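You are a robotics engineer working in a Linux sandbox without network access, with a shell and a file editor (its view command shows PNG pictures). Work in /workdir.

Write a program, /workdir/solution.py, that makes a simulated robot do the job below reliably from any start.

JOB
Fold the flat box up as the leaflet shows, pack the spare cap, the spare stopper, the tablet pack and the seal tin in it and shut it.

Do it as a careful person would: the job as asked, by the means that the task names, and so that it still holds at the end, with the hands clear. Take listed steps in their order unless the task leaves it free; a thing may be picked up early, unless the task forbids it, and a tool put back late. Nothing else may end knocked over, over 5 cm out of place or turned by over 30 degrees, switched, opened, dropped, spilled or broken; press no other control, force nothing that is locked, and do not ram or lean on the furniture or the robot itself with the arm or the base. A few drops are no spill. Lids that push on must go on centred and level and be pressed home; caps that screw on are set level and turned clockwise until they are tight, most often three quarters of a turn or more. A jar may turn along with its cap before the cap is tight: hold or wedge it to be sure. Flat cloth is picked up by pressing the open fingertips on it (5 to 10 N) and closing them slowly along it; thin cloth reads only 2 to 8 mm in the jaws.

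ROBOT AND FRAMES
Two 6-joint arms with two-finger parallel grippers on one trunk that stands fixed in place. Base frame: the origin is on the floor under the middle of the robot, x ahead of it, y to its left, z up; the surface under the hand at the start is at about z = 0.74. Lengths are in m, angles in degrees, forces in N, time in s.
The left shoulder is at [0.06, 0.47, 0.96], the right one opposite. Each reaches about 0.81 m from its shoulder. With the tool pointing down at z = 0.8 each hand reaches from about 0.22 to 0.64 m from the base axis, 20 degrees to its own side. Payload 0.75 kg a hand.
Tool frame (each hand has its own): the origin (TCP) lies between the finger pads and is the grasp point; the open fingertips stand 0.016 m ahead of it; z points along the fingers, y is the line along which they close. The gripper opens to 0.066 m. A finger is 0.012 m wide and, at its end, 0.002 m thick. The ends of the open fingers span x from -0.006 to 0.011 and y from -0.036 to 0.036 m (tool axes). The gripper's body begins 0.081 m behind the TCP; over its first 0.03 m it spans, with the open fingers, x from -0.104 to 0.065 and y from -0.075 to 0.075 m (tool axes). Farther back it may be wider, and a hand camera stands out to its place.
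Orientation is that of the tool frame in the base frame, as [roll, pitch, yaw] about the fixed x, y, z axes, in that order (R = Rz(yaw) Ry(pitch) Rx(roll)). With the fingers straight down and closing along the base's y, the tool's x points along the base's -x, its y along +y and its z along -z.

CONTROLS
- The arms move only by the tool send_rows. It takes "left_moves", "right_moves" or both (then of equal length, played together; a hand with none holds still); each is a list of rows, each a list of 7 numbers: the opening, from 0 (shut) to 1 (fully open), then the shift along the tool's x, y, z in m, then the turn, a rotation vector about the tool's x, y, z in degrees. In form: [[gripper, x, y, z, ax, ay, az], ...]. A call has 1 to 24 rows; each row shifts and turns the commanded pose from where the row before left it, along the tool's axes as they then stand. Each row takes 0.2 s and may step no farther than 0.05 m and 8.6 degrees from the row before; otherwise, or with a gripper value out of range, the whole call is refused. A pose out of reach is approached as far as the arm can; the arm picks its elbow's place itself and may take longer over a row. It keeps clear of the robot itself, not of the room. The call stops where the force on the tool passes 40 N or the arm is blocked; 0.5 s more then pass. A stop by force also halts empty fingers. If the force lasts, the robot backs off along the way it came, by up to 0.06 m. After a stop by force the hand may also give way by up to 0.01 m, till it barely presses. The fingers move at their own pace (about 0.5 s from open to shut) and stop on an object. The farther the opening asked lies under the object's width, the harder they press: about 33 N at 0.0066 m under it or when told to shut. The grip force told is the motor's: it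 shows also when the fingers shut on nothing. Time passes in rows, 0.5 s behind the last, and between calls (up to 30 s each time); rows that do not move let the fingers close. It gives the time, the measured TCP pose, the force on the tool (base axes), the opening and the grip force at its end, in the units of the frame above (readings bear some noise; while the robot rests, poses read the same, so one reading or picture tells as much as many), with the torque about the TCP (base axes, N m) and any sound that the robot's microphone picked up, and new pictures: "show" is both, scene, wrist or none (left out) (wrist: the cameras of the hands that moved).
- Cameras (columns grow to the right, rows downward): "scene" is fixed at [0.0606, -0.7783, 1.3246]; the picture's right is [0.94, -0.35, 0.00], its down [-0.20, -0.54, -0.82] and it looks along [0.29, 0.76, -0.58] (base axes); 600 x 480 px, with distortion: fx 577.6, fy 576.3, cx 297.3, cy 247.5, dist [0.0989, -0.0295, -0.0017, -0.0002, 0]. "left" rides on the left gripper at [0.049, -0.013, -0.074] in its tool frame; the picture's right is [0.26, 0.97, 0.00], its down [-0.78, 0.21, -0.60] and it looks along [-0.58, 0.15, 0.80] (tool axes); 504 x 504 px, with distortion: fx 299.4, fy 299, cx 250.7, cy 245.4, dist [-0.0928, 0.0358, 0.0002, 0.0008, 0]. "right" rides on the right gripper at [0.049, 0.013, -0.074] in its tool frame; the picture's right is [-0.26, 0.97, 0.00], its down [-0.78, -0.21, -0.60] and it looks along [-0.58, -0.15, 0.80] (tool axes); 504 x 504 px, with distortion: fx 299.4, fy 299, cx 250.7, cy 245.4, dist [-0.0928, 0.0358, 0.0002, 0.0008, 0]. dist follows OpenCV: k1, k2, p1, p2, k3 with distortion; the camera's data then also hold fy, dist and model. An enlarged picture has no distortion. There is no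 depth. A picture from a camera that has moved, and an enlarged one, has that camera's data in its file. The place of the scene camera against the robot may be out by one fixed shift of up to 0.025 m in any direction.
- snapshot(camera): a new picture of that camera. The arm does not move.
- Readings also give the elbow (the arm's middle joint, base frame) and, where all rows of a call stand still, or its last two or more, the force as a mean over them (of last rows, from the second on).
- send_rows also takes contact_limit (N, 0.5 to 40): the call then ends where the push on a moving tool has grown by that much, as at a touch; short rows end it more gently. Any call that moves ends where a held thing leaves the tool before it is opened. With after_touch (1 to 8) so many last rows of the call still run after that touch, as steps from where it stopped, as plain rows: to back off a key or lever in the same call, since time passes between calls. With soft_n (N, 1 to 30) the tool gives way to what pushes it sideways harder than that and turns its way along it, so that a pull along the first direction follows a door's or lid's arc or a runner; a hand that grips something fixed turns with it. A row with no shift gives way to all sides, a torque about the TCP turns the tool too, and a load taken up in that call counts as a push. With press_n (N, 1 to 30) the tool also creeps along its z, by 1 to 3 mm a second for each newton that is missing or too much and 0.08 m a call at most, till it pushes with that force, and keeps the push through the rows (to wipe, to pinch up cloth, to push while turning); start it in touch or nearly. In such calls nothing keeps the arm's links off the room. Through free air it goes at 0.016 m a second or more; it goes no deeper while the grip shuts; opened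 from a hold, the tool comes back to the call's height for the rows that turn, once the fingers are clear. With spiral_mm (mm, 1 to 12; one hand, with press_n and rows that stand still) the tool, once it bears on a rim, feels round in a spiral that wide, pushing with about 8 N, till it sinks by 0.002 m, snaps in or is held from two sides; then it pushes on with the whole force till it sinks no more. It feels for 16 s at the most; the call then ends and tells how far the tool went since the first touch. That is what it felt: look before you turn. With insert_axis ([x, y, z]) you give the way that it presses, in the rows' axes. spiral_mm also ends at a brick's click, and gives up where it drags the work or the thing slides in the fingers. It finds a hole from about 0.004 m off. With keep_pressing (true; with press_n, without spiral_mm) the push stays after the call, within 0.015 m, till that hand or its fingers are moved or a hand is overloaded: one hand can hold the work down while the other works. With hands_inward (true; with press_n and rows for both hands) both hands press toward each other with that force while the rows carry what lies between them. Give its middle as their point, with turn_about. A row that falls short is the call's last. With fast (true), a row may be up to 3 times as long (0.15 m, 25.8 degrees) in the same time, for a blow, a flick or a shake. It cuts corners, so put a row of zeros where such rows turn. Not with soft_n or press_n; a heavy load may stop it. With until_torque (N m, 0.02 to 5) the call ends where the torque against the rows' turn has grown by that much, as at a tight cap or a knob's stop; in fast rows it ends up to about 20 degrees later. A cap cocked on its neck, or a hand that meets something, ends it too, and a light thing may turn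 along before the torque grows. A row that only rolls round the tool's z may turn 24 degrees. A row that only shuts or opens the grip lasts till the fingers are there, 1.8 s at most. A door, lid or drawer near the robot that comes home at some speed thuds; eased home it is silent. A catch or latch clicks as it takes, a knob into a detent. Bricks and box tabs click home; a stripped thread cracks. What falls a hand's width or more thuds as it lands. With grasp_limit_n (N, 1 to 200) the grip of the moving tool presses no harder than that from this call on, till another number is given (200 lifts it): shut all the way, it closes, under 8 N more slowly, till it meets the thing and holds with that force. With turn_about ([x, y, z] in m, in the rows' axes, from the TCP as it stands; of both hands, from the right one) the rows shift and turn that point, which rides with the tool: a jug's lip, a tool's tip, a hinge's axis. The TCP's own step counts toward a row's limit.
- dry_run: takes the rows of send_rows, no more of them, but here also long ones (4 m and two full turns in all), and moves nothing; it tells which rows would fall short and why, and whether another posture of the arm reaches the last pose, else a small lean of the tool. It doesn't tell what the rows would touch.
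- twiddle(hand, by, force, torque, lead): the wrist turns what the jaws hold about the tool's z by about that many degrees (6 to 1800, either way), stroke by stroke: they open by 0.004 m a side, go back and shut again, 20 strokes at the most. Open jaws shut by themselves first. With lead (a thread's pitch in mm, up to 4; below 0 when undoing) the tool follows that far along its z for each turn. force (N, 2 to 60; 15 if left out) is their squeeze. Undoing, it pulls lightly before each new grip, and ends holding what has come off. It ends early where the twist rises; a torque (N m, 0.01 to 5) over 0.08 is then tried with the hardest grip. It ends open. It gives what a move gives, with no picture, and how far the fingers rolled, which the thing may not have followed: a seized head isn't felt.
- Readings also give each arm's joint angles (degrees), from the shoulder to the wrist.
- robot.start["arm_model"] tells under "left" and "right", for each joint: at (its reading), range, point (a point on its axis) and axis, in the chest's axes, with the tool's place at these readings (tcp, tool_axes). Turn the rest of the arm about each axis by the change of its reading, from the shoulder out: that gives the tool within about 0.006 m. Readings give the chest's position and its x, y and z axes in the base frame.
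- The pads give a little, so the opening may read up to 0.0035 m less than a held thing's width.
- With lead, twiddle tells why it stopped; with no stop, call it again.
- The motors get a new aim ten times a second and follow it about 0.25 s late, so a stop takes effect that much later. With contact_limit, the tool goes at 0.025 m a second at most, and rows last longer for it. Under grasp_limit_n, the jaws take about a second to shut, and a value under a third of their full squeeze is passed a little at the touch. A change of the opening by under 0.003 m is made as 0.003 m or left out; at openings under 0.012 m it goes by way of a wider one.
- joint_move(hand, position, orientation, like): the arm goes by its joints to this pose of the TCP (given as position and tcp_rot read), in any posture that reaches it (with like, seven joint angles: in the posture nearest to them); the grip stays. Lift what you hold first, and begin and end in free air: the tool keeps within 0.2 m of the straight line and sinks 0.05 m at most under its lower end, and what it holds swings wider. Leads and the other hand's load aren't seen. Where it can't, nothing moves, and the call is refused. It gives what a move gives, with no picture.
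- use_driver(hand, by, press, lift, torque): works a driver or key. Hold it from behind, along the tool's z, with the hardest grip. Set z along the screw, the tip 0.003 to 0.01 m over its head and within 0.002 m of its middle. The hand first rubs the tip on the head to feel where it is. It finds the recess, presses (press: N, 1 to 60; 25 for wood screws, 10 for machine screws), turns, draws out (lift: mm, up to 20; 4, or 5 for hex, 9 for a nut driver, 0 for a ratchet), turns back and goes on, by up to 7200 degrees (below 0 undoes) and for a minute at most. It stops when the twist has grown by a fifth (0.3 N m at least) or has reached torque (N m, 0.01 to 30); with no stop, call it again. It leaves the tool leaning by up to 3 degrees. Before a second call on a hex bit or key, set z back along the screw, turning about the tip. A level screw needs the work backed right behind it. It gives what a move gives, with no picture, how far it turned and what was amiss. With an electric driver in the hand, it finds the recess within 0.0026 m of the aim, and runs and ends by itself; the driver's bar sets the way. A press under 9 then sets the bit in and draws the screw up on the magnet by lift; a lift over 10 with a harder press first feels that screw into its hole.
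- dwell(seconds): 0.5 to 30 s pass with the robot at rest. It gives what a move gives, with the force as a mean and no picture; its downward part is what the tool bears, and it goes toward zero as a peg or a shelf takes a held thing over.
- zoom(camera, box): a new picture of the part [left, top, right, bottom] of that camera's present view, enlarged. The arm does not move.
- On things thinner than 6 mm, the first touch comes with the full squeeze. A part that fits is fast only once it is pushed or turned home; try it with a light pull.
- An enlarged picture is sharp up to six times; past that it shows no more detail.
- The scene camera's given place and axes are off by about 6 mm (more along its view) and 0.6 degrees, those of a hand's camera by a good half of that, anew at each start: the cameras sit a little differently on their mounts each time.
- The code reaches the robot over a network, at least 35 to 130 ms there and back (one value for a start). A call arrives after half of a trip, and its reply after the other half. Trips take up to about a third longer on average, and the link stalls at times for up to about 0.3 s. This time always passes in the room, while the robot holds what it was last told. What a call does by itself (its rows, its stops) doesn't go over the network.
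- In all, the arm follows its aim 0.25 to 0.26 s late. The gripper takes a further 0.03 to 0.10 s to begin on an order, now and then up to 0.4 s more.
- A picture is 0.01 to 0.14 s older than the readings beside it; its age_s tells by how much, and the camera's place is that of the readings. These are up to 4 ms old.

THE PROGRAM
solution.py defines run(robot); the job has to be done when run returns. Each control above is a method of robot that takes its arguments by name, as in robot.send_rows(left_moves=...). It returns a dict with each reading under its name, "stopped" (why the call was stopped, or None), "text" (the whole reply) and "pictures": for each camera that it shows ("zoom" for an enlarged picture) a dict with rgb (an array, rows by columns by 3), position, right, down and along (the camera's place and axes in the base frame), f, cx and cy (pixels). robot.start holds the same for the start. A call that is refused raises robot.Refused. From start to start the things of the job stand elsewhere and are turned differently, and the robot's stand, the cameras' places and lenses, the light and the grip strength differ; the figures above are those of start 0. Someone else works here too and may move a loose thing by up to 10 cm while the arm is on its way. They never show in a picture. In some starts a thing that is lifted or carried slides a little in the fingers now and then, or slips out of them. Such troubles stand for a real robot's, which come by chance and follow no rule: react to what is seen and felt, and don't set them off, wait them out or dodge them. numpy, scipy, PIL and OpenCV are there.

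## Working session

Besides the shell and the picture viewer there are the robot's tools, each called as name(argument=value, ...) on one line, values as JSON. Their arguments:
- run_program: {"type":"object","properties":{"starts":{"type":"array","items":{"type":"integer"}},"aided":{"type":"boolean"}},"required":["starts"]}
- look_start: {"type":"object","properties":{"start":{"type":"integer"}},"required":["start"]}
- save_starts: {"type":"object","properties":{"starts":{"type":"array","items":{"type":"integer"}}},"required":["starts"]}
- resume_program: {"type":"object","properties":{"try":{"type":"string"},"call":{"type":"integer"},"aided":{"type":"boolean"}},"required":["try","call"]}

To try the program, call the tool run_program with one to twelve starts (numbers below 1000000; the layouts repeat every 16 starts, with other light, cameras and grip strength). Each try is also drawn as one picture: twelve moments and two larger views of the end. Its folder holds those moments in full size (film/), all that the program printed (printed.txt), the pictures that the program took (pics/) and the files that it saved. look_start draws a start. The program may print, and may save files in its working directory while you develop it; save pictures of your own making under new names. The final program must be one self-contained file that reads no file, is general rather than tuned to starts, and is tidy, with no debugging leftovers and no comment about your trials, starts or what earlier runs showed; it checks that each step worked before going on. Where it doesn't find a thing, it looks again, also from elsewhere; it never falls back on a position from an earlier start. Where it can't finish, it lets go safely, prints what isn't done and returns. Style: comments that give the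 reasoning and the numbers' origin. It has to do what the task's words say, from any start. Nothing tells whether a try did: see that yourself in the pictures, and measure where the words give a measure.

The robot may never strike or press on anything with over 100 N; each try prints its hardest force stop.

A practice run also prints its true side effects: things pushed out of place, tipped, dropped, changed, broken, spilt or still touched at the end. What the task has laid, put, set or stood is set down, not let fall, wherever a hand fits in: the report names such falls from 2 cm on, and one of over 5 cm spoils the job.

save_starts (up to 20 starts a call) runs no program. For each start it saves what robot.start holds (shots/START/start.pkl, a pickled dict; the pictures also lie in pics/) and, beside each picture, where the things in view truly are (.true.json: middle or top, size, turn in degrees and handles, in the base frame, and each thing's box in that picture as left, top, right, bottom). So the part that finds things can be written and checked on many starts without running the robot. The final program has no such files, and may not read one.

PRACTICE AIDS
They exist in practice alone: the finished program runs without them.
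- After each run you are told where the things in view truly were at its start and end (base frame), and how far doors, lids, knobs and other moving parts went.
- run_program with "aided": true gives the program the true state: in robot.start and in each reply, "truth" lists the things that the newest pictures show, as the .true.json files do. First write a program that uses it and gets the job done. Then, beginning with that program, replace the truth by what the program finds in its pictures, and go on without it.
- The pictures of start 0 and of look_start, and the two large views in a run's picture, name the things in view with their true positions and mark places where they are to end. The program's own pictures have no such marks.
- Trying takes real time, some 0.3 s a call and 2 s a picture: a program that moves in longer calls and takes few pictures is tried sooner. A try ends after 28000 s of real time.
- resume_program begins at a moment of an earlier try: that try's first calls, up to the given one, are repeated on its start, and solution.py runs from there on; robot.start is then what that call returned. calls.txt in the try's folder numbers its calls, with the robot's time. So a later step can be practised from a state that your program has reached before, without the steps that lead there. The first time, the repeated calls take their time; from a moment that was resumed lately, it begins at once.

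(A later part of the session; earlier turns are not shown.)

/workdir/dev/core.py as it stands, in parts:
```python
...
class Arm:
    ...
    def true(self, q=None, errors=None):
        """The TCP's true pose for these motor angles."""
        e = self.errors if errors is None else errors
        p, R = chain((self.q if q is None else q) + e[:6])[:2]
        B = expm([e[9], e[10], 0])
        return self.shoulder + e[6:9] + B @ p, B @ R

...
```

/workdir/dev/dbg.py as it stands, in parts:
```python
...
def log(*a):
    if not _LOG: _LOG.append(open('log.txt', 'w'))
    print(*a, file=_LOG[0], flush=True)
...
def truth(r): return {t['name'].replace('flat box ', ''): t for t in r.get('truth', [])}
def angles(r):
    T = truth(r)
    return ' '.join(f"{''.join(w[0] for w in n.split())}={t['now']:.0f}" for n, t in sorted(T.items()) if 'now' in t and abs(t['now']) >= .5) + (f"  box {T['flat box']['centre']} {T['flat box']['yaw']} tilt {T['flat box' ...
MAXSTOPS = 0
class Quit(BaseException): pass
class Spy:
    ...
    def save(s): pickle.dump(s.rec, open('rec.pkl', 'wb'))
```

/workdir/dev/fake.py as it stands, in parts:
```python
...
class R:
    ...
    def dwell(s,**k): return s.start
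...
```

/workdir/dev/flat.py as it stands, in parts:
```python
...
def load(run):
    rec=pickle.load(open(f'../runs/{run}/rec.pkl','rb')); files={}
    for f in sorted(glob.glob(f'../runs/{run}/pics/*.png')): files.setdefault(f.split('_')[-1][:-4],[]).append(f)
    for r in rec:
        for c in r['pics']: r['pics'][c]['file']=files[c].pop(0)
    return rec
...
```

View /tmp/m.png

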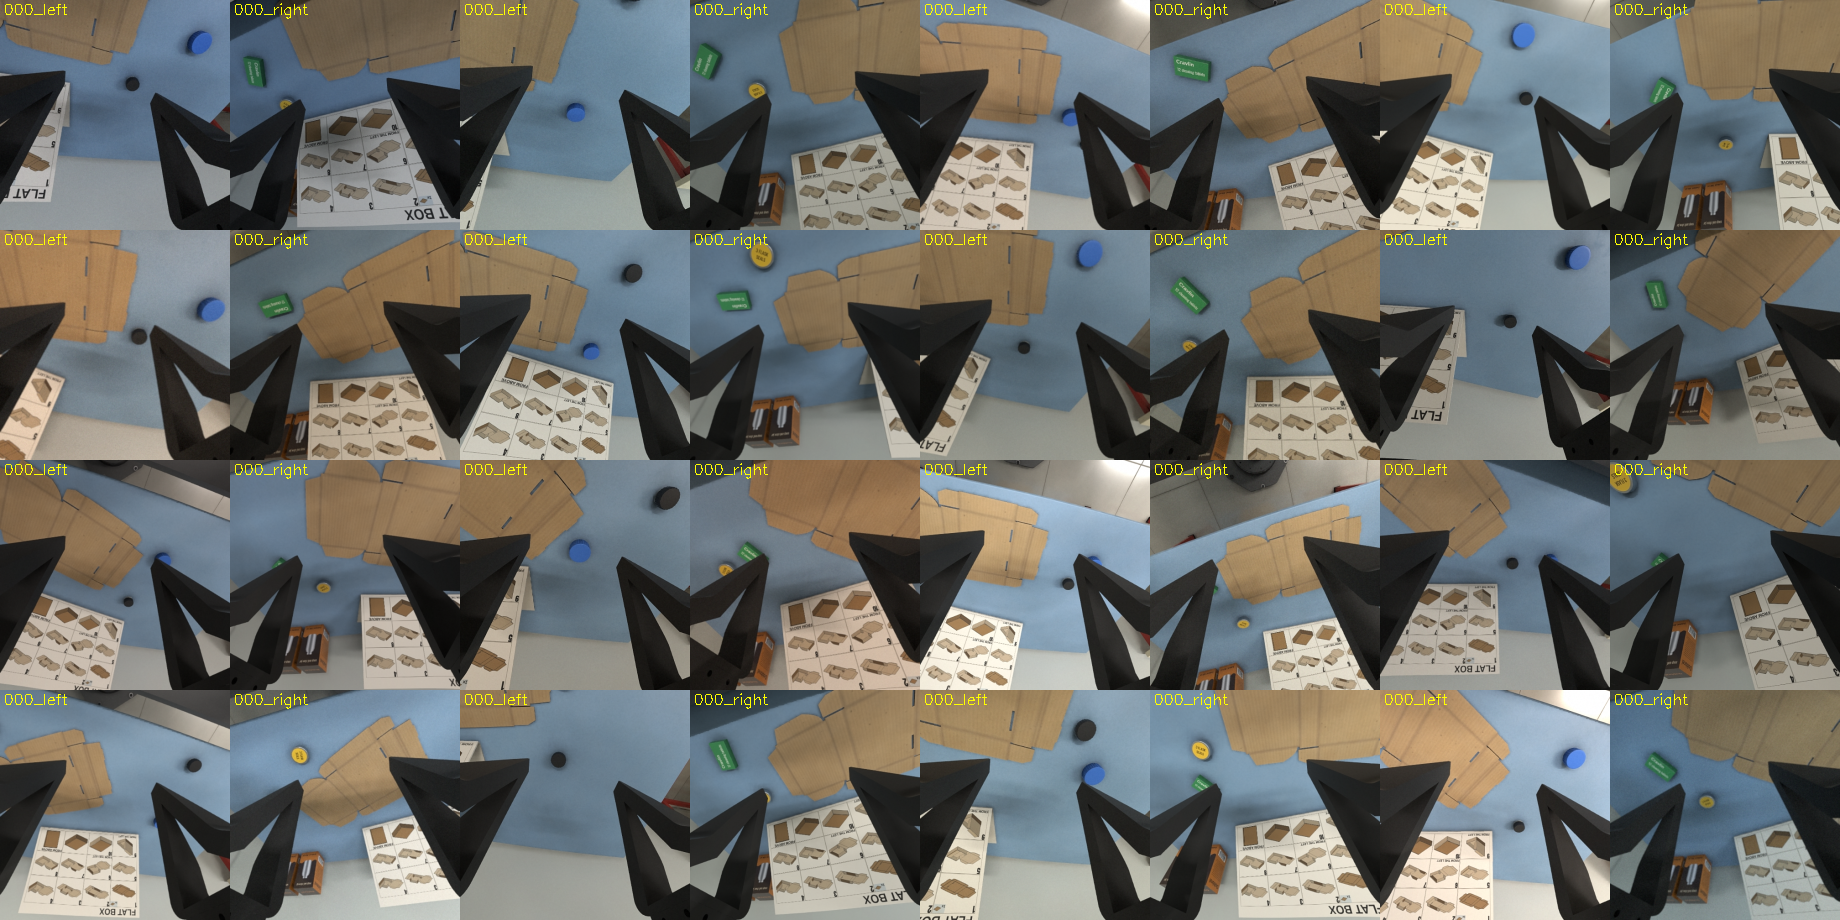

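```bash
cd /workdir
for r in 021 022 023 025 029 031 038 039 040 041 046; do echo "## $r"; sed -n '/^def main/,$p' runs/${r}_start4/solution.py | cut -c1-260; done; python3 -c "
import pickle
s=pickle.load(open('shots/4/start.pkl','rb')); print(s.keys()); p=s['pictures']['left']; print({k:v for k,v in p.items() if k!='rgb'})"
```

```text
## 021
def main(robot):
    m=Dev(robot)
    m.note('start',True)
    m.pin('right',m.holder('right',0,-25))
    m.note('pinned')
    m.raise_panel('left',('side',NEAR),40,41.5,133)
    m.note('done'); m.look()
    m.raise_panel('left',('side',FAR),45,41.5,133,lean_side=35)
    m.note('done'); m.look(); m.mark('sides')
## 022
def main(robot):
    m=Dev(robot)
    m.note('start',True)
    m.shift_item('left',vec(501,221,747),vec(480,420,747),39)
    m.shift_item('right',vec(339,-312,746),vec(330,-440,746),42,rot_z(rad(-94))[:,1])
    m.drag((395,50),0); m.stand_by('right'); m.look(); m.note('there'); m.mark('placed')
    for s in(NEAR,FAR):
        m.pinch_up('left',('side',s),30,41.5)
        m.box=m.box.bent({('side',s):22}); m.look(False); m.note('pinched')
    m.stand_by('left')
    m.pin('right',m.holder("right",0,-30))
    for s in(NEAR,FAR):
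        m.push_over('left',('side',s),30,41.5,133)
        m.note('done'); m.look(False)
    m.mark('sides')
## 023
def main(robot):
    m=Dev(robot); m.restore(); m.look(); m.note('start')
    for s in(NEAR,FAR):
        m.fold_ear('left',('front ear',s)); m.note('done'); m.look(False)
    m.lift_clear('right'); m.stand_by('right')
    m.pin('left',m.holder("left",0,5,g=12,lean=32),15)
    for s in(NEAR,FAR):
        m.fold_ear('right',('back ear',s),lean=20); m.note('done'); m.look(False)
    m.lift_clear('left'); m.stand_by('left','right'); m.note('end',True)
    m.mark('ears')
## 025
def main(robot):
    m=Dev(robot); m.restore(); m.look(); m.note('start')
    m.pinch_up('left','inner',0,41.2,tilts=(24,36),leans=(0,0))
    m.look(False); m.note('pinched'); m.stand_by('left'); m.mark('inner')
    m.clamp_side(); m.look(False)
    m.roll_front(); m.look(False)
    m.go(right=m.arms['right'].goal.but(g=24,push=(0,0,0)),pace=50)
    m.stand_by('left'); m.lift_clear('right'); m.stand_by('right'); m.note('end',True)
    m.mark('front')
## 029
def main(robot):
    m=Dev(robot)
    if not FAKE: m.restore()
    else: m.box=m.box.bent({**{(k,s):85 for k in('side','front ear','back ear') for s in(NEAR,FAR)}}); m.stand_by('left','right')
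    m.look(); m.note('start')
    m.clamp_side(); m.roll_front()
    m.stand_by('left','right'); m.note('end',True); m.mark('latched')
## 031
def main(robot):
    m=Dev(robot)
    if not FAKE: m.restore(); m.look(); m.note('start'); m.tuck()
    else: m.box=m.box.bent({**{(k,s):85 for k in('side','front ear','back ear') for s in(NEAR,FAR)}}); m.stand_by('left','right'); m.clamp_side(); m.roll_front()
    m.stand_by('left','right'); m.note('end',True); m.mark('latched')
## 038
def main(robot):
    m=Dev(robot); m.restore()
    m.look(); m.note('start')
    m.pinch_up('right',('wing',NEAR),-198,34.3,lean=0,split=[11,14,17,20,23,26,29,32,36,40,45]); m.look(False); m.note('pinched')
    m.pinch_up('right','flap',0,34.1,lean=0,split=[12,16,20,24,28,32,36,40,45]); m.look(False); m.note('pinched')
## 039
def main(robot):
    m=Dev(robot)
    if not FAKE: m.restore()
    else: m.box=m.box.bent({**{(k,s):88 for k in('side','front ear','back ear') for s in(NEAR,FAR)},'front':90,'top':90,'inner':90}); m.stand_by('left','right')
    m.look(); m.note('start')
    for s in (NEAR,FAR):
        if s==FAR:
            m.hover(left=m.holder('left',0,-8,lean=20).but(shift=80*UP),right=m.holder('right',0,-185,lean=20).but(shift=80*UP))
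            m.drag((375,30),2); m.stand_by('left'); m.look(False); m.note('dragged')
        m.pinch_up('right',('wing',s),-198,34.3); m.look(False); m.note('pinched')
        m.pin('left',m.holder('left',-s*10,-140,lean=28))
        m.push_over('right',('wing',s),-198,34.3,170,lean_side=15); m.look(False); m.note('over')
        m.lift_clear('left'); m.stand_by('left')
    m.mark('wings')
    m.pinch_up('right','flap',0,34.1); m.look(False); m.note('pinched')
    m.pin('left',m.holder('left',0,-140,lean=28))
    m.push_over('right','flap',0,34.1,170,lean_out=20,lean_side=0); m.look(False); m.note('over')
    m.lift_clear('left')
    m.stand_by('left','right'); m.note('end',True); m.mark('flap')
## 040
def main(robot):
    m=Dev(robot)
    if not FAKE: m.restore()
    else: m.box=m.box.bent({**{(k,s):88 for k in('side','front ear','back ear') for s in(NEAR,FAR)},'front':90,'top':90,'inner':90}); m.stand_by('left','right')
    m.look(); m.note('start')
    for s,to in ((NEAR,(410,95)),(FAR,(365,85))):
        m.hover(left=m.holder('left',0,-8,lean=20).but(shift=80*UP),right=m.holder('right',0,-185,lean=20).but(shift=80*UP))
        m.drag(to,0); m.stand_by('left'); m.look(False); m.note('dragged')
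        m.pinch_up('right',('wing',s),-198,34.3,peak=30,lean=8*(s==FAR)); m.look(False); m.note('pinched'); m.stand_by('right')
        m.pin('left',m.holder('left',-s*10,-140,lean=28))
        m.push_over('right',('wing',s),-198,34.3,170,lean_side=20); m.look(False); m.note('over')
        m.lift_clear('left'); m.stand_by('left')
    m.mark('wings')
    m.pinch_up('right','flap',0,34.1,peak=30); m.look(False); m.note('pinched')
    m.pin('left',m.holder('left',0,-140,lean=28))
    m.push_over('right','flap',0,34.1,170,lean_out=20,lean_side=0); m.look(False); m.note('over')
    m.lift_clear('left')
    m.stand_by('left','right'); m.note('end',True); m.mark('flap')
## 041
def main(robot):
    m=Dev(robot)
    if not FAKE: m.restore()
    else: m.box=m.box.bent({**{(k,s):88 for k in('side','front ear','back ear') for s in(NEAR,FAR)},'front':90,'top':90,'inner':90,('wing',NEAR):95,('wing',FAR):95}); m.stand_by('left','right')
    m.look(); m.note('start')
    m.pinch_up('right','flap',0,34.1,peak=30); m.look(False); m.note('pinched'); m.stand_by('right')
    m.pin('left',m.holder('left',0,-168,lean=38))
    m.push_over('right','flap',0,34.1,170,lean_out=20,lean_side=0,roll=-1,g=36); m.look(False); m.note('over')
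    m.lift_clear('left')
    m.stand_by('left','right'); m.note('end',True); m.mark('flap')
## 046
def main(robot):
    m=Dev(robot)
    if not FAKE: m.restore()
    else: m.box=m.box.bent({**{(k,s):88 for k in('side','front ear','back ear') for s in(NEAR,FAR)},'front':90,'top':90,'inner':90,('wing',NEAR):95,('wing',FAR):95}); m.stand_by('left','right')
    m.look(); m.note('start')
    m.pinch_up('right','flap',0,34.1,peak=30); m.look(False); m.note('pinched'); m.stand_by('right')
    m.pin('left',m.holder('left',0,-168,lean=38))
    m.push_over('right','flap',0,34.1,108,lean_out=20,lean_side=0,roll=-1,g=36); m.look(False); m.note('over')
    m.lift_clear('left')
    m.hover(left=m.holder('left',0,-8,lean=20).but(shift=80*UP),right=m.holder('right',0,-185,lean=20).but(shift=80*UP))
    m.drag((385,15),0); m.look(False); m.note('dragged')
    m.pin('left',m.holder('left',0,-5,lean=28),14)
    m.lift_lid(); m.look(False)
    if FAKE: m.box=m.box.bent({'back':15})
    m.raise_back()
    m.lift_clear('left')
    if FAKE: m.box=m.box.bent({'back':44})
    m.stand_by('left'); m.look(False); m.note('end',True); m.mark('back')
    for n,h,w,spot,cl in(('seal tin','right',50,(38,-26),(1,0)),('spare cap','left',50,(-36,28),(1,0)),('spare stopper','left',39,(38,30),(1,0))):
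        x,y,a=ITEMS[n]
        m.pack(h,vec(x,y,TABLE+7),w,rot_z(rad(a))[:,1] if 'pack' in n else None,spot,m.box.way(*cl))
        if 'tin' in n: m.hover(right=Pose(vec(380,-330,TABLE+200),DOWN,66))
    m.note('packed',True); m.mark('packed')
    m.hold_front(); m.shut(); m.stand_by('left','right'); m.note('end',True)
dict_keys(['stopped', 'text', 'clock', 'left_position', 'left_tcp_rot', 'left_contact_force', 'left_wrist_torque', 'left_width', 'left_finger_force', 'left_joint angles', 'left_elbow', 'right_position', 'right_tcp_rot', 'right_contact_force', 'right_wrist_torque', 'right_width', 'right_finger_force', 'right_joint angles', 'right_elbow', 'chest position', 'chest axes', 'pictures', 'arm_model'])
{'position': array([0.3475, 0.1171, 1.0458]), 'right': array([-0.2523,  0.9675,  0.015 ]), 'down': array([0.7849, 0.1955, 0.588 ]), 'along': array([ 0.566 ,  0.1601, -0.8088]), 'f': 299.4, 'cx': 250.7, 'cy': 245.4, 'fy': 299.0, 'dist': array([-0.0928,  0.0358,  0.0002,  0.0008,  0.    ]), 'model': 'radial', 'age_s': 0.042}
```

```bash
cd /workdir && cat runs/022_start4/log.txt | cut -c1-200; python3 - <<'E'
import json,glob
for i in range(16):
    T={}
    for f in glob.glob(f'shots/{i}/pics/*.true.json'):
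        d=json.load(open(f))
        for t in (d if isinstance(d,list) else d.get('things',d)): T[t['name']]=t
    print(i,[(n,[round(1000*v) for v in t['centre'][:2]]) for n,t in T.items() if not n.startswith('flat box ')])
print(T['spare stopper'],T['tablet pack'])
E
```

```text
1 start |  | box 441,5 7 t 0 | l -31,130,231 e 0,0,0 F 1,1,-0 w66 r -127,-117,268 e 0,0,0 F 1,-0,0 w66
4 gripped |  | box 441,5 7 t 0 | l 87,207,5 e 1,-0,-2 F -5,5,4 w38 r -127,-117,269 e -0,0,0 F -0,-1,-1 w66
10 gripped |  | box 441,5 7 t 0 | l 92,406,90 e 3,-1,-0 F 3,-1,-3 w66 r -140,-302,4 e 0,-0,-2 F 2,-1,4 w41
17 dragged |  | box 403,46 3 t 0 | l 2,22,3 e 2,2,-2 F 8,-7,8 w32 r 4,-172,3 e 4,-7,-3 F 9,-2,9 w31
21 there |  | box 403,46 3 t 0 | l -4,25,89 e 3,1,-1 F 0,-1,-5 w32 r -91,-341,151 e 0,1,1 F 8,4,-2 w64
MARK placed 21
25 down |  | box 403,46 3 t 0 | l -96,33,4 e -1,3,1 F 1,-0,25 w61 r -92,-342,151 e -1,-0,1 F 4,2,-2 w64
26 shut |  | box 399,46 4 t 0 | l -103,32,3 e -11,2,0 F -8,8,27 w48 r -92,-342,151 e -1,-0,1 F 3,2,-3 w64
27 10 | sideN=16 | box 399,46 4 t 0 | l -87,32,3 e -11,2,-1 F -9,10,25 w48 r -93,-342,151 e -2,-0,1 F 2,2,-1 w64
28 22 | sideN=5 | box 394,49 4 t 0 | l -78,35,-4 e -2,5,-8 F -0,0,10 w12 r -93,-342,151 e -2,-1,1 F 3,2,-1 w64
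29 35 |  | box 390,51 5 t 0 | l -79,37,-11 e -3,7,-15 F -7,8,6 w0 r -93,-342,151 e -2,-1,1 F 2,2,-1 w64
30 held |  | box 390,51 5 t 0 | l -79,37,-11 e -3,7,-15 F -7,8,6 w0 r -93,-342,151 e -2,-1,1 F 2,2,-1 w64
31 open |  | box 405,41 4 t 0 | l -85,27,4 e -9,-3,-0 F -0,-4,13 w64 r -93,-342,151 e -2,-1,1 F 3,1,-1 w64
32 pinched |  | box 406,43 4 t 0 | l -85,33,84 e 1,-1,0 F 5,-8,-4 w66 r -102,-338,151 e -2,-1,1 F 2,0,-1 w64
35 down |  | box 406,43 4 t 0 | l 94,30,3 e -0,0,0 F -1,2,24 w62 r -102,-338,152 e -2,-1,2 F 1,1,-2 w64
36 shut |  | box 407,43 4 t 0 | l 98,31,3 e 6,1,-0 F 16,-12,21 w54 r -102,-338,152 e -2,-1,2 F 2,1,-2 w64
37 10 | sideF=17 | box 407,43 4 t 0 | l 81,32,4 e 5,2,-0 F 10,-9,18 w53 r -102,-338,152 e -2,-1,2 F 1,0,-1 w64
38 22 | sideF=5 | box 409,43 4 t 0 | l 70,32,-2 e -6,2,-6 F -1,-2,21 w24 r -102,-338,152 e -2,-1,2 F 1,1,-1 w64
39 35 |  | box 413,44 3 t 0 | l 67,32,-12 e -9,2,-16 F 5,-9,10 w0 r -102,-338,152 e -2,-1,2 F 1,2,-1 w64
40 held |  | box 413,44 3 t 0 | l 67,32,-12 e -9,2,-16 F 5,-9,10 w0 r -102,-338,152 e -2,-1,2 F 1,2,-1 w64
41 open |  | box 404,46 4 t 0 | l 80,35,4 e 4,5,-0 F -2,6,11 w65 r -101,-338,152 e -2,-2,2 F 1,1,-0 w64
42 pinched |  | box 404,45 4 t 0 | l 85,28,83 e -1,0,-1 F -12,12,-0 w66 r -100,-341,152 e -2,-2,2 F 1,2,-0 w64
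49 edge |  | box 404,45 4 t 0 | l -133,30,1 e 1,0,-0 F -10,7,6 w66 r -0,-30,3 e -0,-0,-3 F 10,4,18 w31
50 60 | sideN=52 | box 404,45 4 t 0 | l -117,30,32 e -4,-0,1 F -6,2,-4 w66 r -1,-31,3 e -1,-1,-3 F 5,3,19 w31
51 top | sideN=129 | box 404,45 4 t 0 | l -70,28,29 e 1,-2,2 F -8,5,5 w66 r -1,-31,3 e -1,-1,-3 F 7,4,19 w31
52 held | sideN=131 | box 404,45 4 t 0 | l -70,28,29 e 1,-2,2 F -8,5,5 w66 r -1,-31,3 e -1,-1,-3 F 7,4,19 w31
54 done | sideN=75 | box 404,44 4 t 0 | l -110,30,90 e -1,-0,0 F -0,0,-6 w66 r -1,-31,3 e -1,-1,-3 F 3,2,22 w31
57 edge | sideF=7 | box 404,45 4 t 0 | l 134,29,1 e -0,-1,0 F 21,-11,-5 w66 r -1,-30,4 e -1,-1,-3 F -7,-4,24 w31
58 60 | sideF=57 | box 404,45 4 t 0 | l 116,30,33 e 2,0,2 F 18,-10,-4 w66 r -1,-30,4 e -1,-1,-3 F -2,1,22 w31
59 top | sideF=134 | box 404,45 4 t 0 | l 69,29,27 e -3,-1,-0 F 12,-8,0 w66 r -1,-30,3 e -1,-1,-3 F -3,-1,21 w31
60 held |  | box 404,45 4 t 0 | l 69,29,27 e -3,-1,-0 F 12,-8,0 w66 r -1,-30,3 e -1,-1,-3 F -3,-1,21 w31
62 done | sideF=77 | box 404,45 4 t 0 | l 109,28,88 e -0,-2,-2 F 0,-1,-5 w66 r -1,-30,3 e -1,-1,-3 F 3,2,19 w31
MARK sides 62
0 [('flat box', [297, 10]), ('spare cap', [323, 334]), ('spare stopper', [470, 203]), ('tablet pack', [313, -411]), ('seal tin', [435, -381])]
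1 [('flat box', [410, 183]), ('spare cap', [572, 425]), ('spare stopper', [286, 437]), ('tablet pack', [328, -292]), ('seal tin', [430, -199])]
2 [('flat box', [455, 42]), ('spare cap', [489, 280]), ('spare stopper', [581, 380]), ('tablet pack', [332, -269]), ('seal tin', [508, -318])]
3 [('flat box', [422, -94]), ('spare cap', [324, 174]), ('spare stopper', [487, 231]), ('tablet pack', [417, -468]), ('seal tin', [646, -362])]
4 [('flat box', [441, 5]), ('spare cap', [390, 353]), ('spare stopper', [501, 221]), ('tablet pack', [339, -312]), ('seal tin', [435, -375])]
5 [('flat box', [476, 79]), ('spare cap', [576, 312]), ('spare stopper', [334, 334]), ('tablet pack', [359, -299]), ('seal tin', [286, -188])]
6 [('flat box', [438, 118]), ('spare cap', [323, 348]), ('spare stopper', [619, 274]), ('tablet pack', [324, -269]), ('seal tin', [450, -348])]
7 [('flat box', [262, 54]), ('spare cap', [294, 502]), ('spare stopper', [512, 422]), ('tablet pack', [311, -273]), ('seal tin', [468, -297])]
8 [('flat box', [428, 36]), ('spare cap', [396, 285]), ('spare stopper', [605, 239]), ('tablet pack', [490, -366]), ('seal tin', [586, -264])]
9 [('flat box', [377, 15]), ('spare cap', [480, 215]), ('spare stopper', [323, 345]), ('tablet pack', [417, -319]), ('seal tin', [440, -419])]
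10 [('flat box', [482, 3]), ('spare cap', [469, 332]), ('spare stopper', [555, 281]), ('tablet pack', [461, -352]), ('seal tin', [664, -297])]
11 [('flat box', [335, -60]), ('spare cap', [437, 304]), ('spare stopper', [473, 177]), ('tablet pack', [520, -399]), ('seal tin', [303, -390])]
12 [('flat box', [457, -29]), ('spare cap', [534, 375]), ('spare stopper', [290, 368]), ('tablet pack', [464, -368]), ('seal tin', [334, -224])]
13 [('flat box', [341, 115]), ('spare cap', [330, 317]), ('spare stopper', [517, 333]), ('tablet pack', [292, -293]), ('seal tin', [445, -245])]
14 [('flat box', [320, 95]), ('spare cap', [437, 374]), ('spare stopper', [349, 306]), ('tablet pack', [481, -312]), ('seal tin', [369, -273])]
15 [('flat box', [387, 37]), ('spare cap', [317, 375]), ('spare stopper', [575, 308]), ('tablet pack', [389, -321]), ('seal tin', [525, -230])]
{'name': 'spare stopper', 'centre': [0.575, 0.308, 0.753], 'size': [0.039, 0.039, 0.026], 'yaw': 76.0, 'tilt': 0, 'foot_top_z': [0.74, 0.766], 'box': [291, 286, 318, 313]} {'name': 'tablet pack', 'centre': [0.389, -0.321, 0.75], 'size': [0.075, 0.042, 0.02], 'yaw': 32.0, 'tilt': 0, 'foot_top_z': [0.74, 0.76]}
```

```bash
mkdir -p /workdir/src && cd /workdir/src && cat > a_core.py <<'E'
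import cv2
import numpy as np
from scipy.ndimage import gaussian_filter1d, map_coordinates
from scipy.optimize import least_squares
from scipy.spatial.transform import Rotation

# --------------------------------------------------------------------------------------------------
# Small geometry.  Lengths are in mm throughout, except in the robot's own calls.
# --------------------------------------------------------------------------------------------------
HANDS = ("left", "right")
TABLE = 740.0
UP = np.array([0.0, 0.0, 1.0])
LEVEL = np.array([1.0, 1.0, 0.0])
DOWN = np.diag([-1.0, 1.0, -1.0])
rad, deg, norm = np.radians, np.degrees, np.linalg.norm


def vec(*a):
    return np.array(a, float)


def unit(v):
    return v / (norm(v, axis=-1, keepdims=True) + 1e-12)


def bearing(degrees):
    return vec(np.cos(rad(degrees)), np.sin(rad(degrees)), 0)


def rot_y(a):
    c, s = np.cos(a), np.sin(a)
    return np.array([[c, 0, s], [0, 1, 0], [-s, 0, c]])


def rot_z(a):
    c, s = np.cos(a), np.sin(a)
    return np.array([[c, -s, 0], [s, c, 0], [0, 0, 1]])


def expm(w):
    return cv2.Rodrigues(np.array(w, float))[0]


def logm(R):
    return Rotation.from_matrix(R).as_rotvec()


def tool(z, y):
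    """Tool axes with the fingers along z that close as nearly along y as they can."""
    z = unit(z)
    y = unit(y - z * (z @ y))
    return np.column_stack([np.cross(y, z), y, z])


def flipped(R):
    """The same grip with the hand rolled half a turn."""
    return R * vec(-1, -1, 1)


def other(hand):
    return HANDS[hand == "left"]


class Trouble(Exception):
    """A step could not be done."""


# --------------------------------------------------------------------------------------------------
# The arms
# --------------------------------------------------------------------------------------------------
# Links as robot.start["arm_model"] gives them with all joints at zero.
TURNS = (rot_z, rot_y, rot_y, rot_z, rot_y, rot_z)
LINKS = np.array([[0, 0, 0], [59.55, 0, 300], [0, 0, 200], [0, 0, 100], [0, 0, 104.7], [0, 0, 95]])
UPPER, CRANK = np.hypot(59.55, 300), np.arctan2(59.55, 300)
FORE, HAND = 300.0, 199.7
# The joints' ranges less a margin for the lag; the elbow is straight at 11 degrees.
Q_LOW, Q_HIGH = rad([-170, -100, 22, -171, -101, -171]), rad([170, 66, 172, 171, 122, 171])
# The joints act as springs (N m / rad) with dry friction, which shows as a play between command and reading.
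GAIN = vec(70, 265, 250, 55, 70, 15)
PLAY = rad([0.05, 0.78, 0.35, 0.1, 0.15, 0.15])
SAG = rad(0.12)                 # per N m of own weight at the shoulder and the elbow
TIP = 16.0                      # fingertips ahead of the TCP
SPAN = 66.0                     # widest opening
# Balls (x, y, z, radius; tool axes) round one finger, counted from its pad, and round the rail, cameras and wrist.
FINGER = np.array([(0, 1, 11, 6), (0, 4, 0, 10), (-8, 8, -16, 12), (8, 8, -16, 12), (-13, 13, -36, 16),
                   (13, 13, -36, 16), (0, 17, -62, 22)], float)
BODY = np.array([(0, y, -90, 22) for y in (-60, -30, 0, 30, 60)] + [(44, 0, -90, 27), (-92, 0, -120, 27), (-60, 0, -130, 26)]
                + [(0, 0, z, 36) for z in (-125, -165, -205)], float)


def chain(q):
    """Pose of the TCP from the shoulder, and the joints' places and axes."""
    R, p, places, axes = np.eye(3), np.zeros(3), [], []
    for turn, link, a in zip(TURNS, LINKS, q):
        places.append(p)
        axes.append(R[:, 2 if turn is rot_z else 1])
        R = R @ turn(a)
        p = p + R @ link
    return p, R, np.array(places), np.array(axes)


def unchain(p, R, near):
    """Joint angles for a TCP pose from the shoulder, with the wrist's posture nearest to `near`."""
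    w = p - HAND * R[:, 2]
    bend = np.arccos(np.clip((w @ w - UPPER ** 2 - FORE ** 2) / (2 * UPPER * FORE), -1, 1))
    waist = np.arctan2(w[1], w[0])
    lift = np.arctan2(np.hypot(w[0], w[1]), w[2]) - np.arctan2(FORE * np.sin(bend), UPPER + FORE * np.cos(bend))
    W = (rot_z(waist) @ rot_y(lift + bend)).T @ R
    both = [vec(waist, lift - CRANK, bend + CRANK, np.arctan2(s * W[1, 2], s * W[0, 2]),
                s * np.arccos(np.clip(W[2, 2], -1, 1)), np.arctan2(s * W[2, 1], -s * W[2, 0])) for s in (1, -1)]
    return min(both, key=lambda q: np.abs(q - near)[3:5].sum())


def within(q, margin=0):
    return bool((q > Q_LOW + rad(margin)).all() and (q < Q_HIGH - rad(margin)).all())


def sag(q):
    """How far the arm's own weight (about 0.8, 0.7 and 0.9 kg a link) pulls the joints down."""
    p, R, places, _ = chain(q)
    reach = np.hypot(*np.array([0.68 * places[2], places[3], p - 125 * R[:, 2], places[2]])[:, :2].T) / 1000
    mass = vec(0.8, 0.7, 0.9)
    return SAG * 9.81 * vec(0, mass @ reach[:3], mass[1:] @ (reach[1:3] - reach[3]), 0, 0, 0)


class Pose:
    """Where a hand is to be: the point `at` of the tool at p, its axes R, the opening g and a push in N.

    `lead` adds the joints' play to the command; in contact that would turn into force, so there it is off.
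    """

    def __init__(self, p, R, g, at=(0, 0, TIP), push=(0, 0, 0), lead=True):
        self.p, self.R, self.g, self.lead = np.array(p, float), R, float(g), lead
        self.at, self.push = np.array(at, float), np.array(push, float)

    @property
    def tcp(self):
        return self.p - self.R @ self.at

    def but(self, shift=(0, 0, 0), **changes):
        new = Pose(**{**vars(self), **changes})
        new.p = new.p + shift
        return new

    def slack(self, shift=(0, 0, 0), **changes):
        return self.but(shift, push=(0, 0, 0), lead=True, **changes)

    def toward(self, other, t):
        return Pose(self.p + t * (other.p - self.p), self.R @ expm(t * logm(self.R.T @ other.R)),
                    self.g + t * (other.g - self.g), other.at, self.push + t * (other.push - self.push), other.lead)


class Arm:
    """One arm: what its motors read, what it was told, and where its hand truly is."""

    def __init__(self, name, start):
        self.name = name
        self.side = 1 if name == "left" else -1
        self.shoulder = vec(60, 470 * self.side, 0) + 1000 * np.array(start["chest position"])
        # Errors that the pictures reveal: 6 joint zeros, the base's shift and tilt, the camera's shift and turn.
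        self.errors = np.zeros(17)
        self.read(start)
        p, R = self.true()
        shot = start["pictures"][name]
        self.mount = (R.T @ (1000 * np.array(shot["position"]) - p),
                      R.T @ np.column_stack([shot[k] for k in ("right", "down", "along")]))
        self.goal = Pose(p, R, SPAN)
        self.settle()
        # The first command points straight down.
        self.told = (self.told[0], DOWN.copy())

    def settle(self):
        """Takes the command to be where the arm now rests."""
        self.told = chain(self.q - sag(self.q))[:2]
        self.aim, self.heading, self.bias, self.trim = self.q.copy(), np.zeros(6), np.zeros(6), np.zeros(3)
        self.goal = Pose(*self.true(), self.goal.g, at=(0, 0, 0))

    def read(self, reading):
        rough = rad(np.delete(reading[self.name + "_joint angles"], 2)) * vec(-self.side, 1, 1, -self.side, 1, -self.side)
        # The pose is read more finely than the joints, so the angles come from it.
        R = Rotation.from_euler("xyz", reading[self.name + "_tcp_rot"], degrees=True).as_matrix()
        q = unchain(1000 * np.array(reading[self.name + "_position"]) - self.shoulder, R, rough)
        self.q = q if np.abs(q - rough).max() < rad(0.6) else rough
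        self.width = 1000 * reading[self.name + "_width"]
        self.force = np.array(reading[self.name + "_contact_force"])

    def true(self, q=None, errors=None):
        """The TCP's true pose for these motor angles."""
        e = self.errors if errors is None else errors
        p, R = chain((self.q if q is None else q) + e[:6])[:2]
        B = expm([e[9], e[10], 0])
        return self.shoulder + e[6:9] + B @ p, B @ R

    def camera(self, q=None, errors=None):
        """The hand camera's true place and its axes (right, down, along)."""
        e = self.errors if errors is None else errors
        p, R = self.true(q, e)
        return p + R @ (self.mount[0] + e[11:14]), R @ expm(e[14:]) @ self.mount[1]

    def point(self, at=None):
        p, R = self.true()
        return p + R @ (self.goal.at if at is None else np.array(at, float))

    def balls(self, q, g):
        """Middles and radii of balls that cover the hand and the forearm."""
        p, R = self.true(q)
        finger = FINGER + vec(0, g / 2, 0, 0)
        hand = np.vstack([finger, finger * vec(1, -1, 1, 1), BODY])
        places = chain(q)[2] + self.shoulder
        return np.vstack([p + hand[:, :3] @ R.T, np.linspace(places[2], places[4], 8)]), np.r_[hand[:, 3], [34] * 8]

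    def solve(self, pose, near=vec(0, 0, 0, 0, 1, 0)):
        """Motor angles for a true pose; unless told otherwise, with the forearm rolled as little as can be."""
        e = self.errors
        B = expm([e[9], e[10], 0])
        return unchain(B.T @ (pose.tcp - self.shoulder - e[6:9]), B.T @ pose.R, near + e[:6]) - e[:6]

    def reaches(self, pose, margin=0):
        return within(self.solve(pose), margin)

    def step(self, q, pose):
        """The step that brings the motors to q: the command leads by the play, the sag and the wanted push."""
        self.heading = np.clip(self.heading + (q - self.aim) / rad(0.15), -1, 1)
        self.aim, self.goal = q, pose
        p, R, places, axes = chain(q)
        lever = np.cross(axes, p + R @ pose.at - places) / 1000
        p0, R0 = self.told
        self.told = p, R = chain(q + self.bias + PLAY * self.heading * pose.lead - sag(q) + lever @ pose.push / GAIN)[:2]
        return p - p0, R0, logm(R0.T @ R)

    def learn(self):
        """In free air, what is left between aim and reading is the command's own offset."""
        if abs(self.aim[4]) > rad(20):
            self.bias += 0.6 * np.clip(self.aim - self.q, -rad(1.5), rad(1.5)) * (np.abs(self.heading) > 0.9)
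E
cat > b_box.py <<'E'


# --------------------------------------------------------------------------------------------------
# The box.  Its frame: origin on the table under the middle of the base, u along the front wall
# (away from the robot), v toward the front wall, z up.  Points of a panel are named by their
# place in the flat blank.  All sizes are measured in enlarged pictures of the blank.
# --------------------------------------------------------------------------------------------------
CARD = 3.0
NEAR, FAR = -1, 1


def mirrored(*half):
    return list(half) + [(-u, v) for u, v in half[::-1]]


# Each panel: its parent, the direction that leads away from its crease, the crease's distance from the middle.
CREASES = {"front": ("base", (0, 1), 74.2), "top": ("front", (0, 1), 117.2), "inner": ("top", (0, 1), 124.0),
           "back": ("base", (0, -1), 74.1), "lid": ("back", (0, -1), 117.0), "flap": ("lid", (0, -1), 254.9)}
# Outlines, clockwise from above.
OUTLINES = {"base": mirrored((91.5, 74.2), (91.5, -74.1)),
            "front": mirrored((92, 117.2), (92, 79), (90.5, 74.2)),
            "top": mirrored((87.4, 124), (87.7, 117.2)),
            "inner": mirrored((33, 165.2), (34, 168.3), (65, 168.3), (66, 165.2), (85, 165.2), (87.4, 124)),
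            "back": mirrored((91, -74.1), (91, -117)),
            "lid": mirrored((87.5, -117), (87.5, -254.9)),
            "flap": mirrored((82, -254.9), (70, -289))}
for _s in (NEAR, FAR):
    for _name, _crease, _outline in (
            ("side", ("base", (_s, 0), 91.5), [(91.5, 71), (133, 71), (133, -71), (91.5, -71)]),
            ("front ear", (("side", _s), (0, 1), 70.8), [(93.6, 126.7), (121, 126.7), (131, 107), (131, 70.8), (93.6, 70.8)]),
            ("back ear", (("side", _s), (0, -1), 70.8),
             [(93.6, -70.8), (131.3, -70.8), (131.3, -101.5), (121.3, -121), (93.6, -121)]),
            ("wing", ("lid", (_s, 0), 86.9), [(86.9, -123.3), (92, -124.5), (99, -128.5), (106, -136), (112.5, -146),
                                              (121.2, -161.5), (121.2, -234.8), (86.9, -248.4)])):
        CREASES[_name, _s] = _crease
        OUTLINES[_name, _s] = [(_s * u, v) for u, v in _outline[::_s]]
OUTLINES = {panel: np.array(outline, float) for panel, outline in OUTLINES.items()}
PANELS = list(OUTLINES)


class Box:
    """Where the box lies and how far each crease is bent (degrees)."""

    def __init__(self, centre, yaw, angles=()):
        self.centre, self.yaw = vec(centre[0], centre[1], TABLE), float(yaw)
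        self.angles = {**dict.fromkeys(CREASES, 0.0), **dict(angles)}
        self.frames = {"base": (rot_z(rad(self.yaw)), self.centre)}

    def bent(self, angles):
        return Box(self.centre, self.yaw, {**self.angles, **dict(angles)})

    def frame(self, panel="base"):
        """(R, t) that takes the flat blank's points of this panel to the robot's base frame."""
        if panel not in self.frames:
            parent, out, distance = CREASES[panel]
            R, t = self.frame(parent)
            hinge = vec(out[0] * distance, out[1] * distance, CARD / 2)
            turn = expm(rad(self.angles[panel]) * vec(out[1], -out[0], 0))
            self.frames[panel] = R @ turn, t + R @ (hinge - turn @ hinge)
        return self.frames[panel]

    def at(self, u, v, z=0.0, panel="base"):
        R, t = self.frame(panel)
        return t + R @ vec(u, v, z)

    def way(self, u, v, z=0.0, panel="base"):
        return self.frame(panel)[0] @ vec(u, v, z)

    def local(self, points, panel="base"):
        R, t = self.frame(panel)
        return (points - t) @ R

    def corners(self, panel):
        R, t = self.frame(panel)
        flat = t + OUTLINES[panel] @ R[:, :2].T
        return np.vstack([flat, flat + CARD * R[:, 2]])

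    def distance(self, points):
        """From each point to the nearest panel, taken as a rectangle."""
        gaps = []
        for panel, outline in OUTLINES.items():
            p = self.local(points, panel)
            gaps.append(norm(p - np.clip(p, np.r_[outline.min(0), 0], np.r_[outline.max(0), CARD]), axis=1))
        return np.min(gaps, axis=0)
E
cat > c_move.py <<'E'


# --------------------------------------------------------------------------------------------------
# Moving
# --------------------------------------------------------------------------------------------------
PLATFORM = (190.0, 835.0)       # x of the front edge, z of the top of the plate that the arms stand on
FINGER_BALLS = 2 * len(FINGER)


class Stopped(Trouble):
    """The robot ended a call early."""


class Mover:
    """Plans and plays paths for one or both hands."""

    def __init__(self, robot):
        self.robot = robot
        self.reading = robot.start
        self.arms = {h: Arm(h, robot.start) for h in HANDS}
        self.box = None
        self.far_limit = lambda y: np.full(np.shape(y), 520.0)
        self.heard = ""

    def take(self, reading):
        self.reading = reading
        self.heard += str(reading.get("heard") or "")
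        for arm in self.arms.values():
            arm.read(reading)

    def wait(self, seconds):
        self.take(self.robot.dwell(seconds=seconds))

    def room(self, arm, q, g):
        """The gap that the arm leaves to the platform and to the leaflet, which leans back by at least 1 in 2."""
        p, r = arm.balls(q, g)
        platform = np.hypot(np.maximum(p[:, 0] - PLATFORM[0], 0), np.maximum(p[:, 2] - PLATFORM[1], 0))
        leaflet = 0.9 * (self.far_limit(p[:, 1]) + 0.5 * (p[:, 2] - TABLE) - p[:, 0])
        return (np.minimum(platform, leaflet) - r).min()

    def clearance(self, arm, q, g):
        """The gap to everything: the room, the things on the table (up to 30 mm high), the box and the other arm."""
        p, r = arm.balls(q, g)
        second = self.arms[other(arm.name)]
        p2, r2 = second.balls(second.aim, second.goal.g)
        gaps = np.minimum(p[:, 2] - TABLE - 30, (norm(p[:, None] - p2, axis=2) - r2).min(1))
        if self.box:
            gaps = np.minimum(gaps, self.box.distance(p))
        return min((gaps - r).min(), self.room(arm, q, g))

    def straight(self, arm, poses, pace):
        """Joint angles along straight lines through the poses, at `pace` mm a row at the most."""
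        path, last, q = [], arm.goal, arm.aim
        for pose in poses:
            last = Pose(last.tcp + last.R @ pose.at, last.R, last.g, pose.at, last.push)
            n = int(np.ceil(max(norm(pose.p - last.p) / pace, deg(norm(logm(last.R.T @ pose.R))) / min(7, pace),
                                norm(pose.push - last.push) / 4, abs(pose.g - last.g) / max(2 * pace, 8), 1)))
            for i in range(1, n + 1):
                step = last.toward(pose, i / n)
                q = arm.solve(step, q)
                if not within(q) and not within(q, -3):
                    raise Trouble(f"the {arm.name} arm does not reach {step.p.round()}")
                path.append((q, step))
            last = pose
        return path

    def route(self, arm, pose):
        """A way through free air, straight in the joints, with the shoulder raised on the way as far as it takes."""
        end = arm.solve(pose)
        if not within(end):
            raise Trouble(f"the {arm.name} arm does not reach {pose.p.round()}")
        enough = min(20, self.clearance(arm, arm.aim, arm.goal.g) - 2, self.clearance(arm, end, pose.g) - 2)
        ways = []
        for raised in (0, 8, 16, 26, 38):
            lift = rad(raised) * vec(0, -1, 0.5, 0, 0, 0)
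            stops, way = [arm.aim, arm.aim + lift, end + lift, end], []
            for a, b in zip(stops, stops[1:]):
                n = np.ceil(max(norm(chain(a)[0] - chain(b)[0]) / 35, deg(np.abs(b - a)).max() / 7))
                way += list(np.linspace(a, b, int(n) + 1)[1:])
            way = way or [end]
            openings = np.linspace(arm.goal.g, pose.g, len(way) + 1)[1:]
            gap = min(self.clearance(arm, q, g) for q, g in zip(way, openings))
            ways.append((gap, [(q, pose.but(g=g)) for q, g in zip(way, openings)]))
            if gap >= enough:
                break
        gap, way = max(ways, key=lambda w: w[0])
        if gap < min(enough, 0) - 5:
            raise Trouble(f"the {arm.name} arm finds no free way to {pose.p.round()}")
        return way

    def play(self, paths, rest=0, **options):
        """Sends the paths, stretched to one length, in as many calls as they need."""
        n = max(map(len, paths.values()))
        rows = {h: [] for h in paths}
        for i in range(1, n + rest + 1):
            steps = {}
            for h, path in paths.items():
                arm, k = self.arms[h], min(i, n) * len(path) // n
                steps[h] = arm.step(*(path[k - 1] if k else (arm.aim, arm.goal)))
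            parts = int(max(max(norm(d) / 48, deg(norm(w)) / 8.4) for d, _, w in steps.values())) + 1
            for h, (d, R, w) in steps.items():
                for k in range(parts):
                    shift = (R @ expm(w * k / parts)).T @ d / parts / 1000
                    rows[h].append([float(x) for x in (np.clip(self.arms[h].goal.g / SPAN, 0, 1), *shift, *deg(w / parts))])
        total = max(map(len, rows.values()))
        show = options.pop("show", None)
        for i in range(0, total, 24):
            if show and i + 24 >= total:
                options["show"] = show
            self.take(self.robot.send_rows(**{h + "_moves": r[i:i + 24] for h, r in rows.items()}, **options))
            if self.reading["stopped"]:
                for h in paths:
                    self.arms[h].settle()
                raise Stopped(self.reading["stopped"])
        for h in paths:
            # Near a straight wrist the arm may roll its forearm over; the same pose then has other angles.
            arm = self.arms[h]
            arm.aim = unchain(*chain(arm.aim)[:2], arm.q)

    def go(self, pace=30, rest=0, free=False, **targets):
        """Straight lines through one or more poses for each hand named; other keywords go to send_rows."""
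        options = {k: targets.pop(k) for k in list(targets) if k not in HANDS}
        self.play({h: self.straight(self.arms[h], t if isinstance(t, list) else [t], pace) for h, t in targets.items()},
                  rest, **options)
        if free:
            for h in targets:
                self.arms[h].learn()

    def move(self, hand, poses, pace=30, **options):
        self.go(pace, **{hand: poses}, **options)

    def hover(self, hand, pose, **options):
        self.play({hand: self.route(self.arms[hand], pose)}, **options)
        self.arms[hand].learn()

    def grip(self, hand, g, limit=None):
        """Only the fingers move; a row without a step lasts till they are there.  Returns the opening."""
        arm = self.arms[hand]
        arm.goal = arm.goal.but(g=g)
        options = {"grasp_limit_n": limit} if limit else {}
        self.take(self.robot.send_rows(**{hand + "_moves": [[g / SPAN, 0, 0, 0, 0, 0, 0]] * 2}, **options))
        return arm.width

    def lift_clear(self, *hands, height=90):
        """Takes the push off and goes straight up."""
        goals = {h: self.arms[h].goal for h in hands}
        self.go(20, **{h: [p.slack(4 * UP), p.slack(max(TABLE + height - p.p[2], 5) * UP)] for h, p in goals.items()})

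    def stand_by(self, *hands):
        for h in hands:
            side = self.arms[h].side
            pose = Pose(vec(310, 370 * side, TABLE + 170), rot_z(rad(-30 * side)) @ DOWN, self.arms[h].goal.g)
            if norm(self.arms[h].goal.tcp - pose.tcp) > 5:
                self.hover(h, pose)

    def viewpoint(self, hand, target, offset, heading, g=0):
        """The pose that puts the hand's camera at target + offset, with the picture's lower edge toward `heading`.

        The target shows 15 degrees off the tool's z, in the middle of the part that the fingers leave free.
        """
        R = tool(-offset, np.cross(UP, heading)) @ rot_y(rad(15))
        return Pose(target + offset, R, g, at=self.arms[hand].mount[0])
E
cat > ../dev/mk.sh <<'E'
#!/bin/bash
# mk.sh exp.py [markfile]: program + development layer + experiment -> solution.py
cd /workdir
cat src/*.py dev/dbg2.py > solution.py
[ -n "$2" ] && echo "STATE='$(base64 -w0 $2)'" >> solution.py
cat dev/$1 >> solution.py
python3 -c "import ast;ast.parse(open('solution.py').read())"
E
chmod +x ../dev/mk.sh
cd ../dev && sed -n '1,/def save/p' dbg.py | sed 's/MAXSTOPS = 0/MAXSTOPS = 99/' > dbg2.py && cat >> dbg2.py <<'E'
TN={'front wall':'front','wall top':'top','inner wall':'inner','back wall':'back','lid':'lid','lid flap':'flap'}
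for _s,_n in((FAR,'left'),(NEAR,'right')):
    TN.update({_n+' side':('side',_s),_n+' front ear':('front ear',_s),_n+' back ear':('back ear',_s),_n+' lid wing':('wing',_s)})
def true_box(r,old=None):
    T=truth(r); b=T.get('flat box')
    ang=dict(old.angles) if old else {}
    ang.update({TN[n]:t['now'] for n,t in T.items() if n in TN})
    return Box(vec(*b['centre'])*1000,b['yaw']%360-180,ang) if b else old.bent(ang)
STATE=None
def run(robot):
    robot=Spy(robot)
    try: main(robot)
    except Quit: pass
    except Exception:
        import traceback; log(traceback.format_exc()[-900:])
    finally: robot.save()
E
cat > x_cal.py <<'E'
def main(robot):
    m=Mover(robot); box=true_box(robot.start)
    m.stand_by('right')
    for h in HANDS:
        arm=m.arms[h]; s=arm.side
        V=[m.viewpoint(h,vec(400,20*s-30,TABLE),vec(-40,130*s,430),bearing(-10*s),0),
           m.viewpoint(h,vec(440,330*s,TABLE),vec(-50,0,420),bearing(0),0),
           m.viewpoint(h,vec(400,20*s-30,TABLE),vec(-40,130*s,430),bearing(-100*s),66)]
        spots=[(60,90),(-70,-190),(-70,70),(70,-180),(0,-50)]
        C=[]
        for i in range(60):
            t=box.at(*spots[i%5]); back=unit((arm.shoulder-t)*LEVEL)
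            off=unit(UP+0.3*back+0.55*np.sqrt((i*.755)%1)*bearing(137.5*i))*(240+90*((i*.57)%1))
            p=m.viewpoint(h,t,off,rot_z(rad(240*((i*.618)%1)-120))@-back,0)
            q=arm.solve(p)
            if within(q,4) and m.clearance(arm,q,0)>30: C.append((q[5],p))
        log(h,len(C))
        V+=[p for _,p in sorted(C[:12],key=lambda c:c[0])]
        for p in V:
            try: m.hover(h,p,rest=3,show='wrist'); log(robot.n,deg(arm.q),deg(arm.q-arm.aim))
            except Trouble as e: log(e)
        m.stand_by(h)
E
cat > fake2.py <<'E'
import sys,pickle,os
os.chdir('/tmp'); sys.path.insert(0,'/workdir')
import solution as S, json, glob
def start(i):
    s=pickle.load(open(f'/workdir/shots/{i}/start.pkl','rb')); T={}
    for f in glob.glob(f'/workdir/shots/{i}/pics/*.true.json'):
        d=json.load(open(f))
        for t in (d if isinstance(d,list) else d.get('things',d)): T[t['name']]=t
    s['truth']=list(T.values()); return s
def play(s,paths,rest=0,**kw):
    for h,p in paths.items(): s.arms[h].aim=s.arms[h].q=p[-1][0]; s.arms[h].goal=p[-1][1]
S.Mover.play=play
S.log=lambda *a:print(*a) if not isinstance(a[0],int) else 0
for i in map(int,sys.argv[1:]):
    class R: start=start(i); Refused=Exception
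    print('start',i); S.run(R())
E
./mk.sh x_cal.py && time python3 fake2.py 0 3 7 10
```

```text
start 0
left 44
right 50
start 3
left 17
right 50
start 7
left 46
right 45
start 10
left 21
right 32
real	0m1.831s
user	0m1.535s
sys	0m0.188s
```

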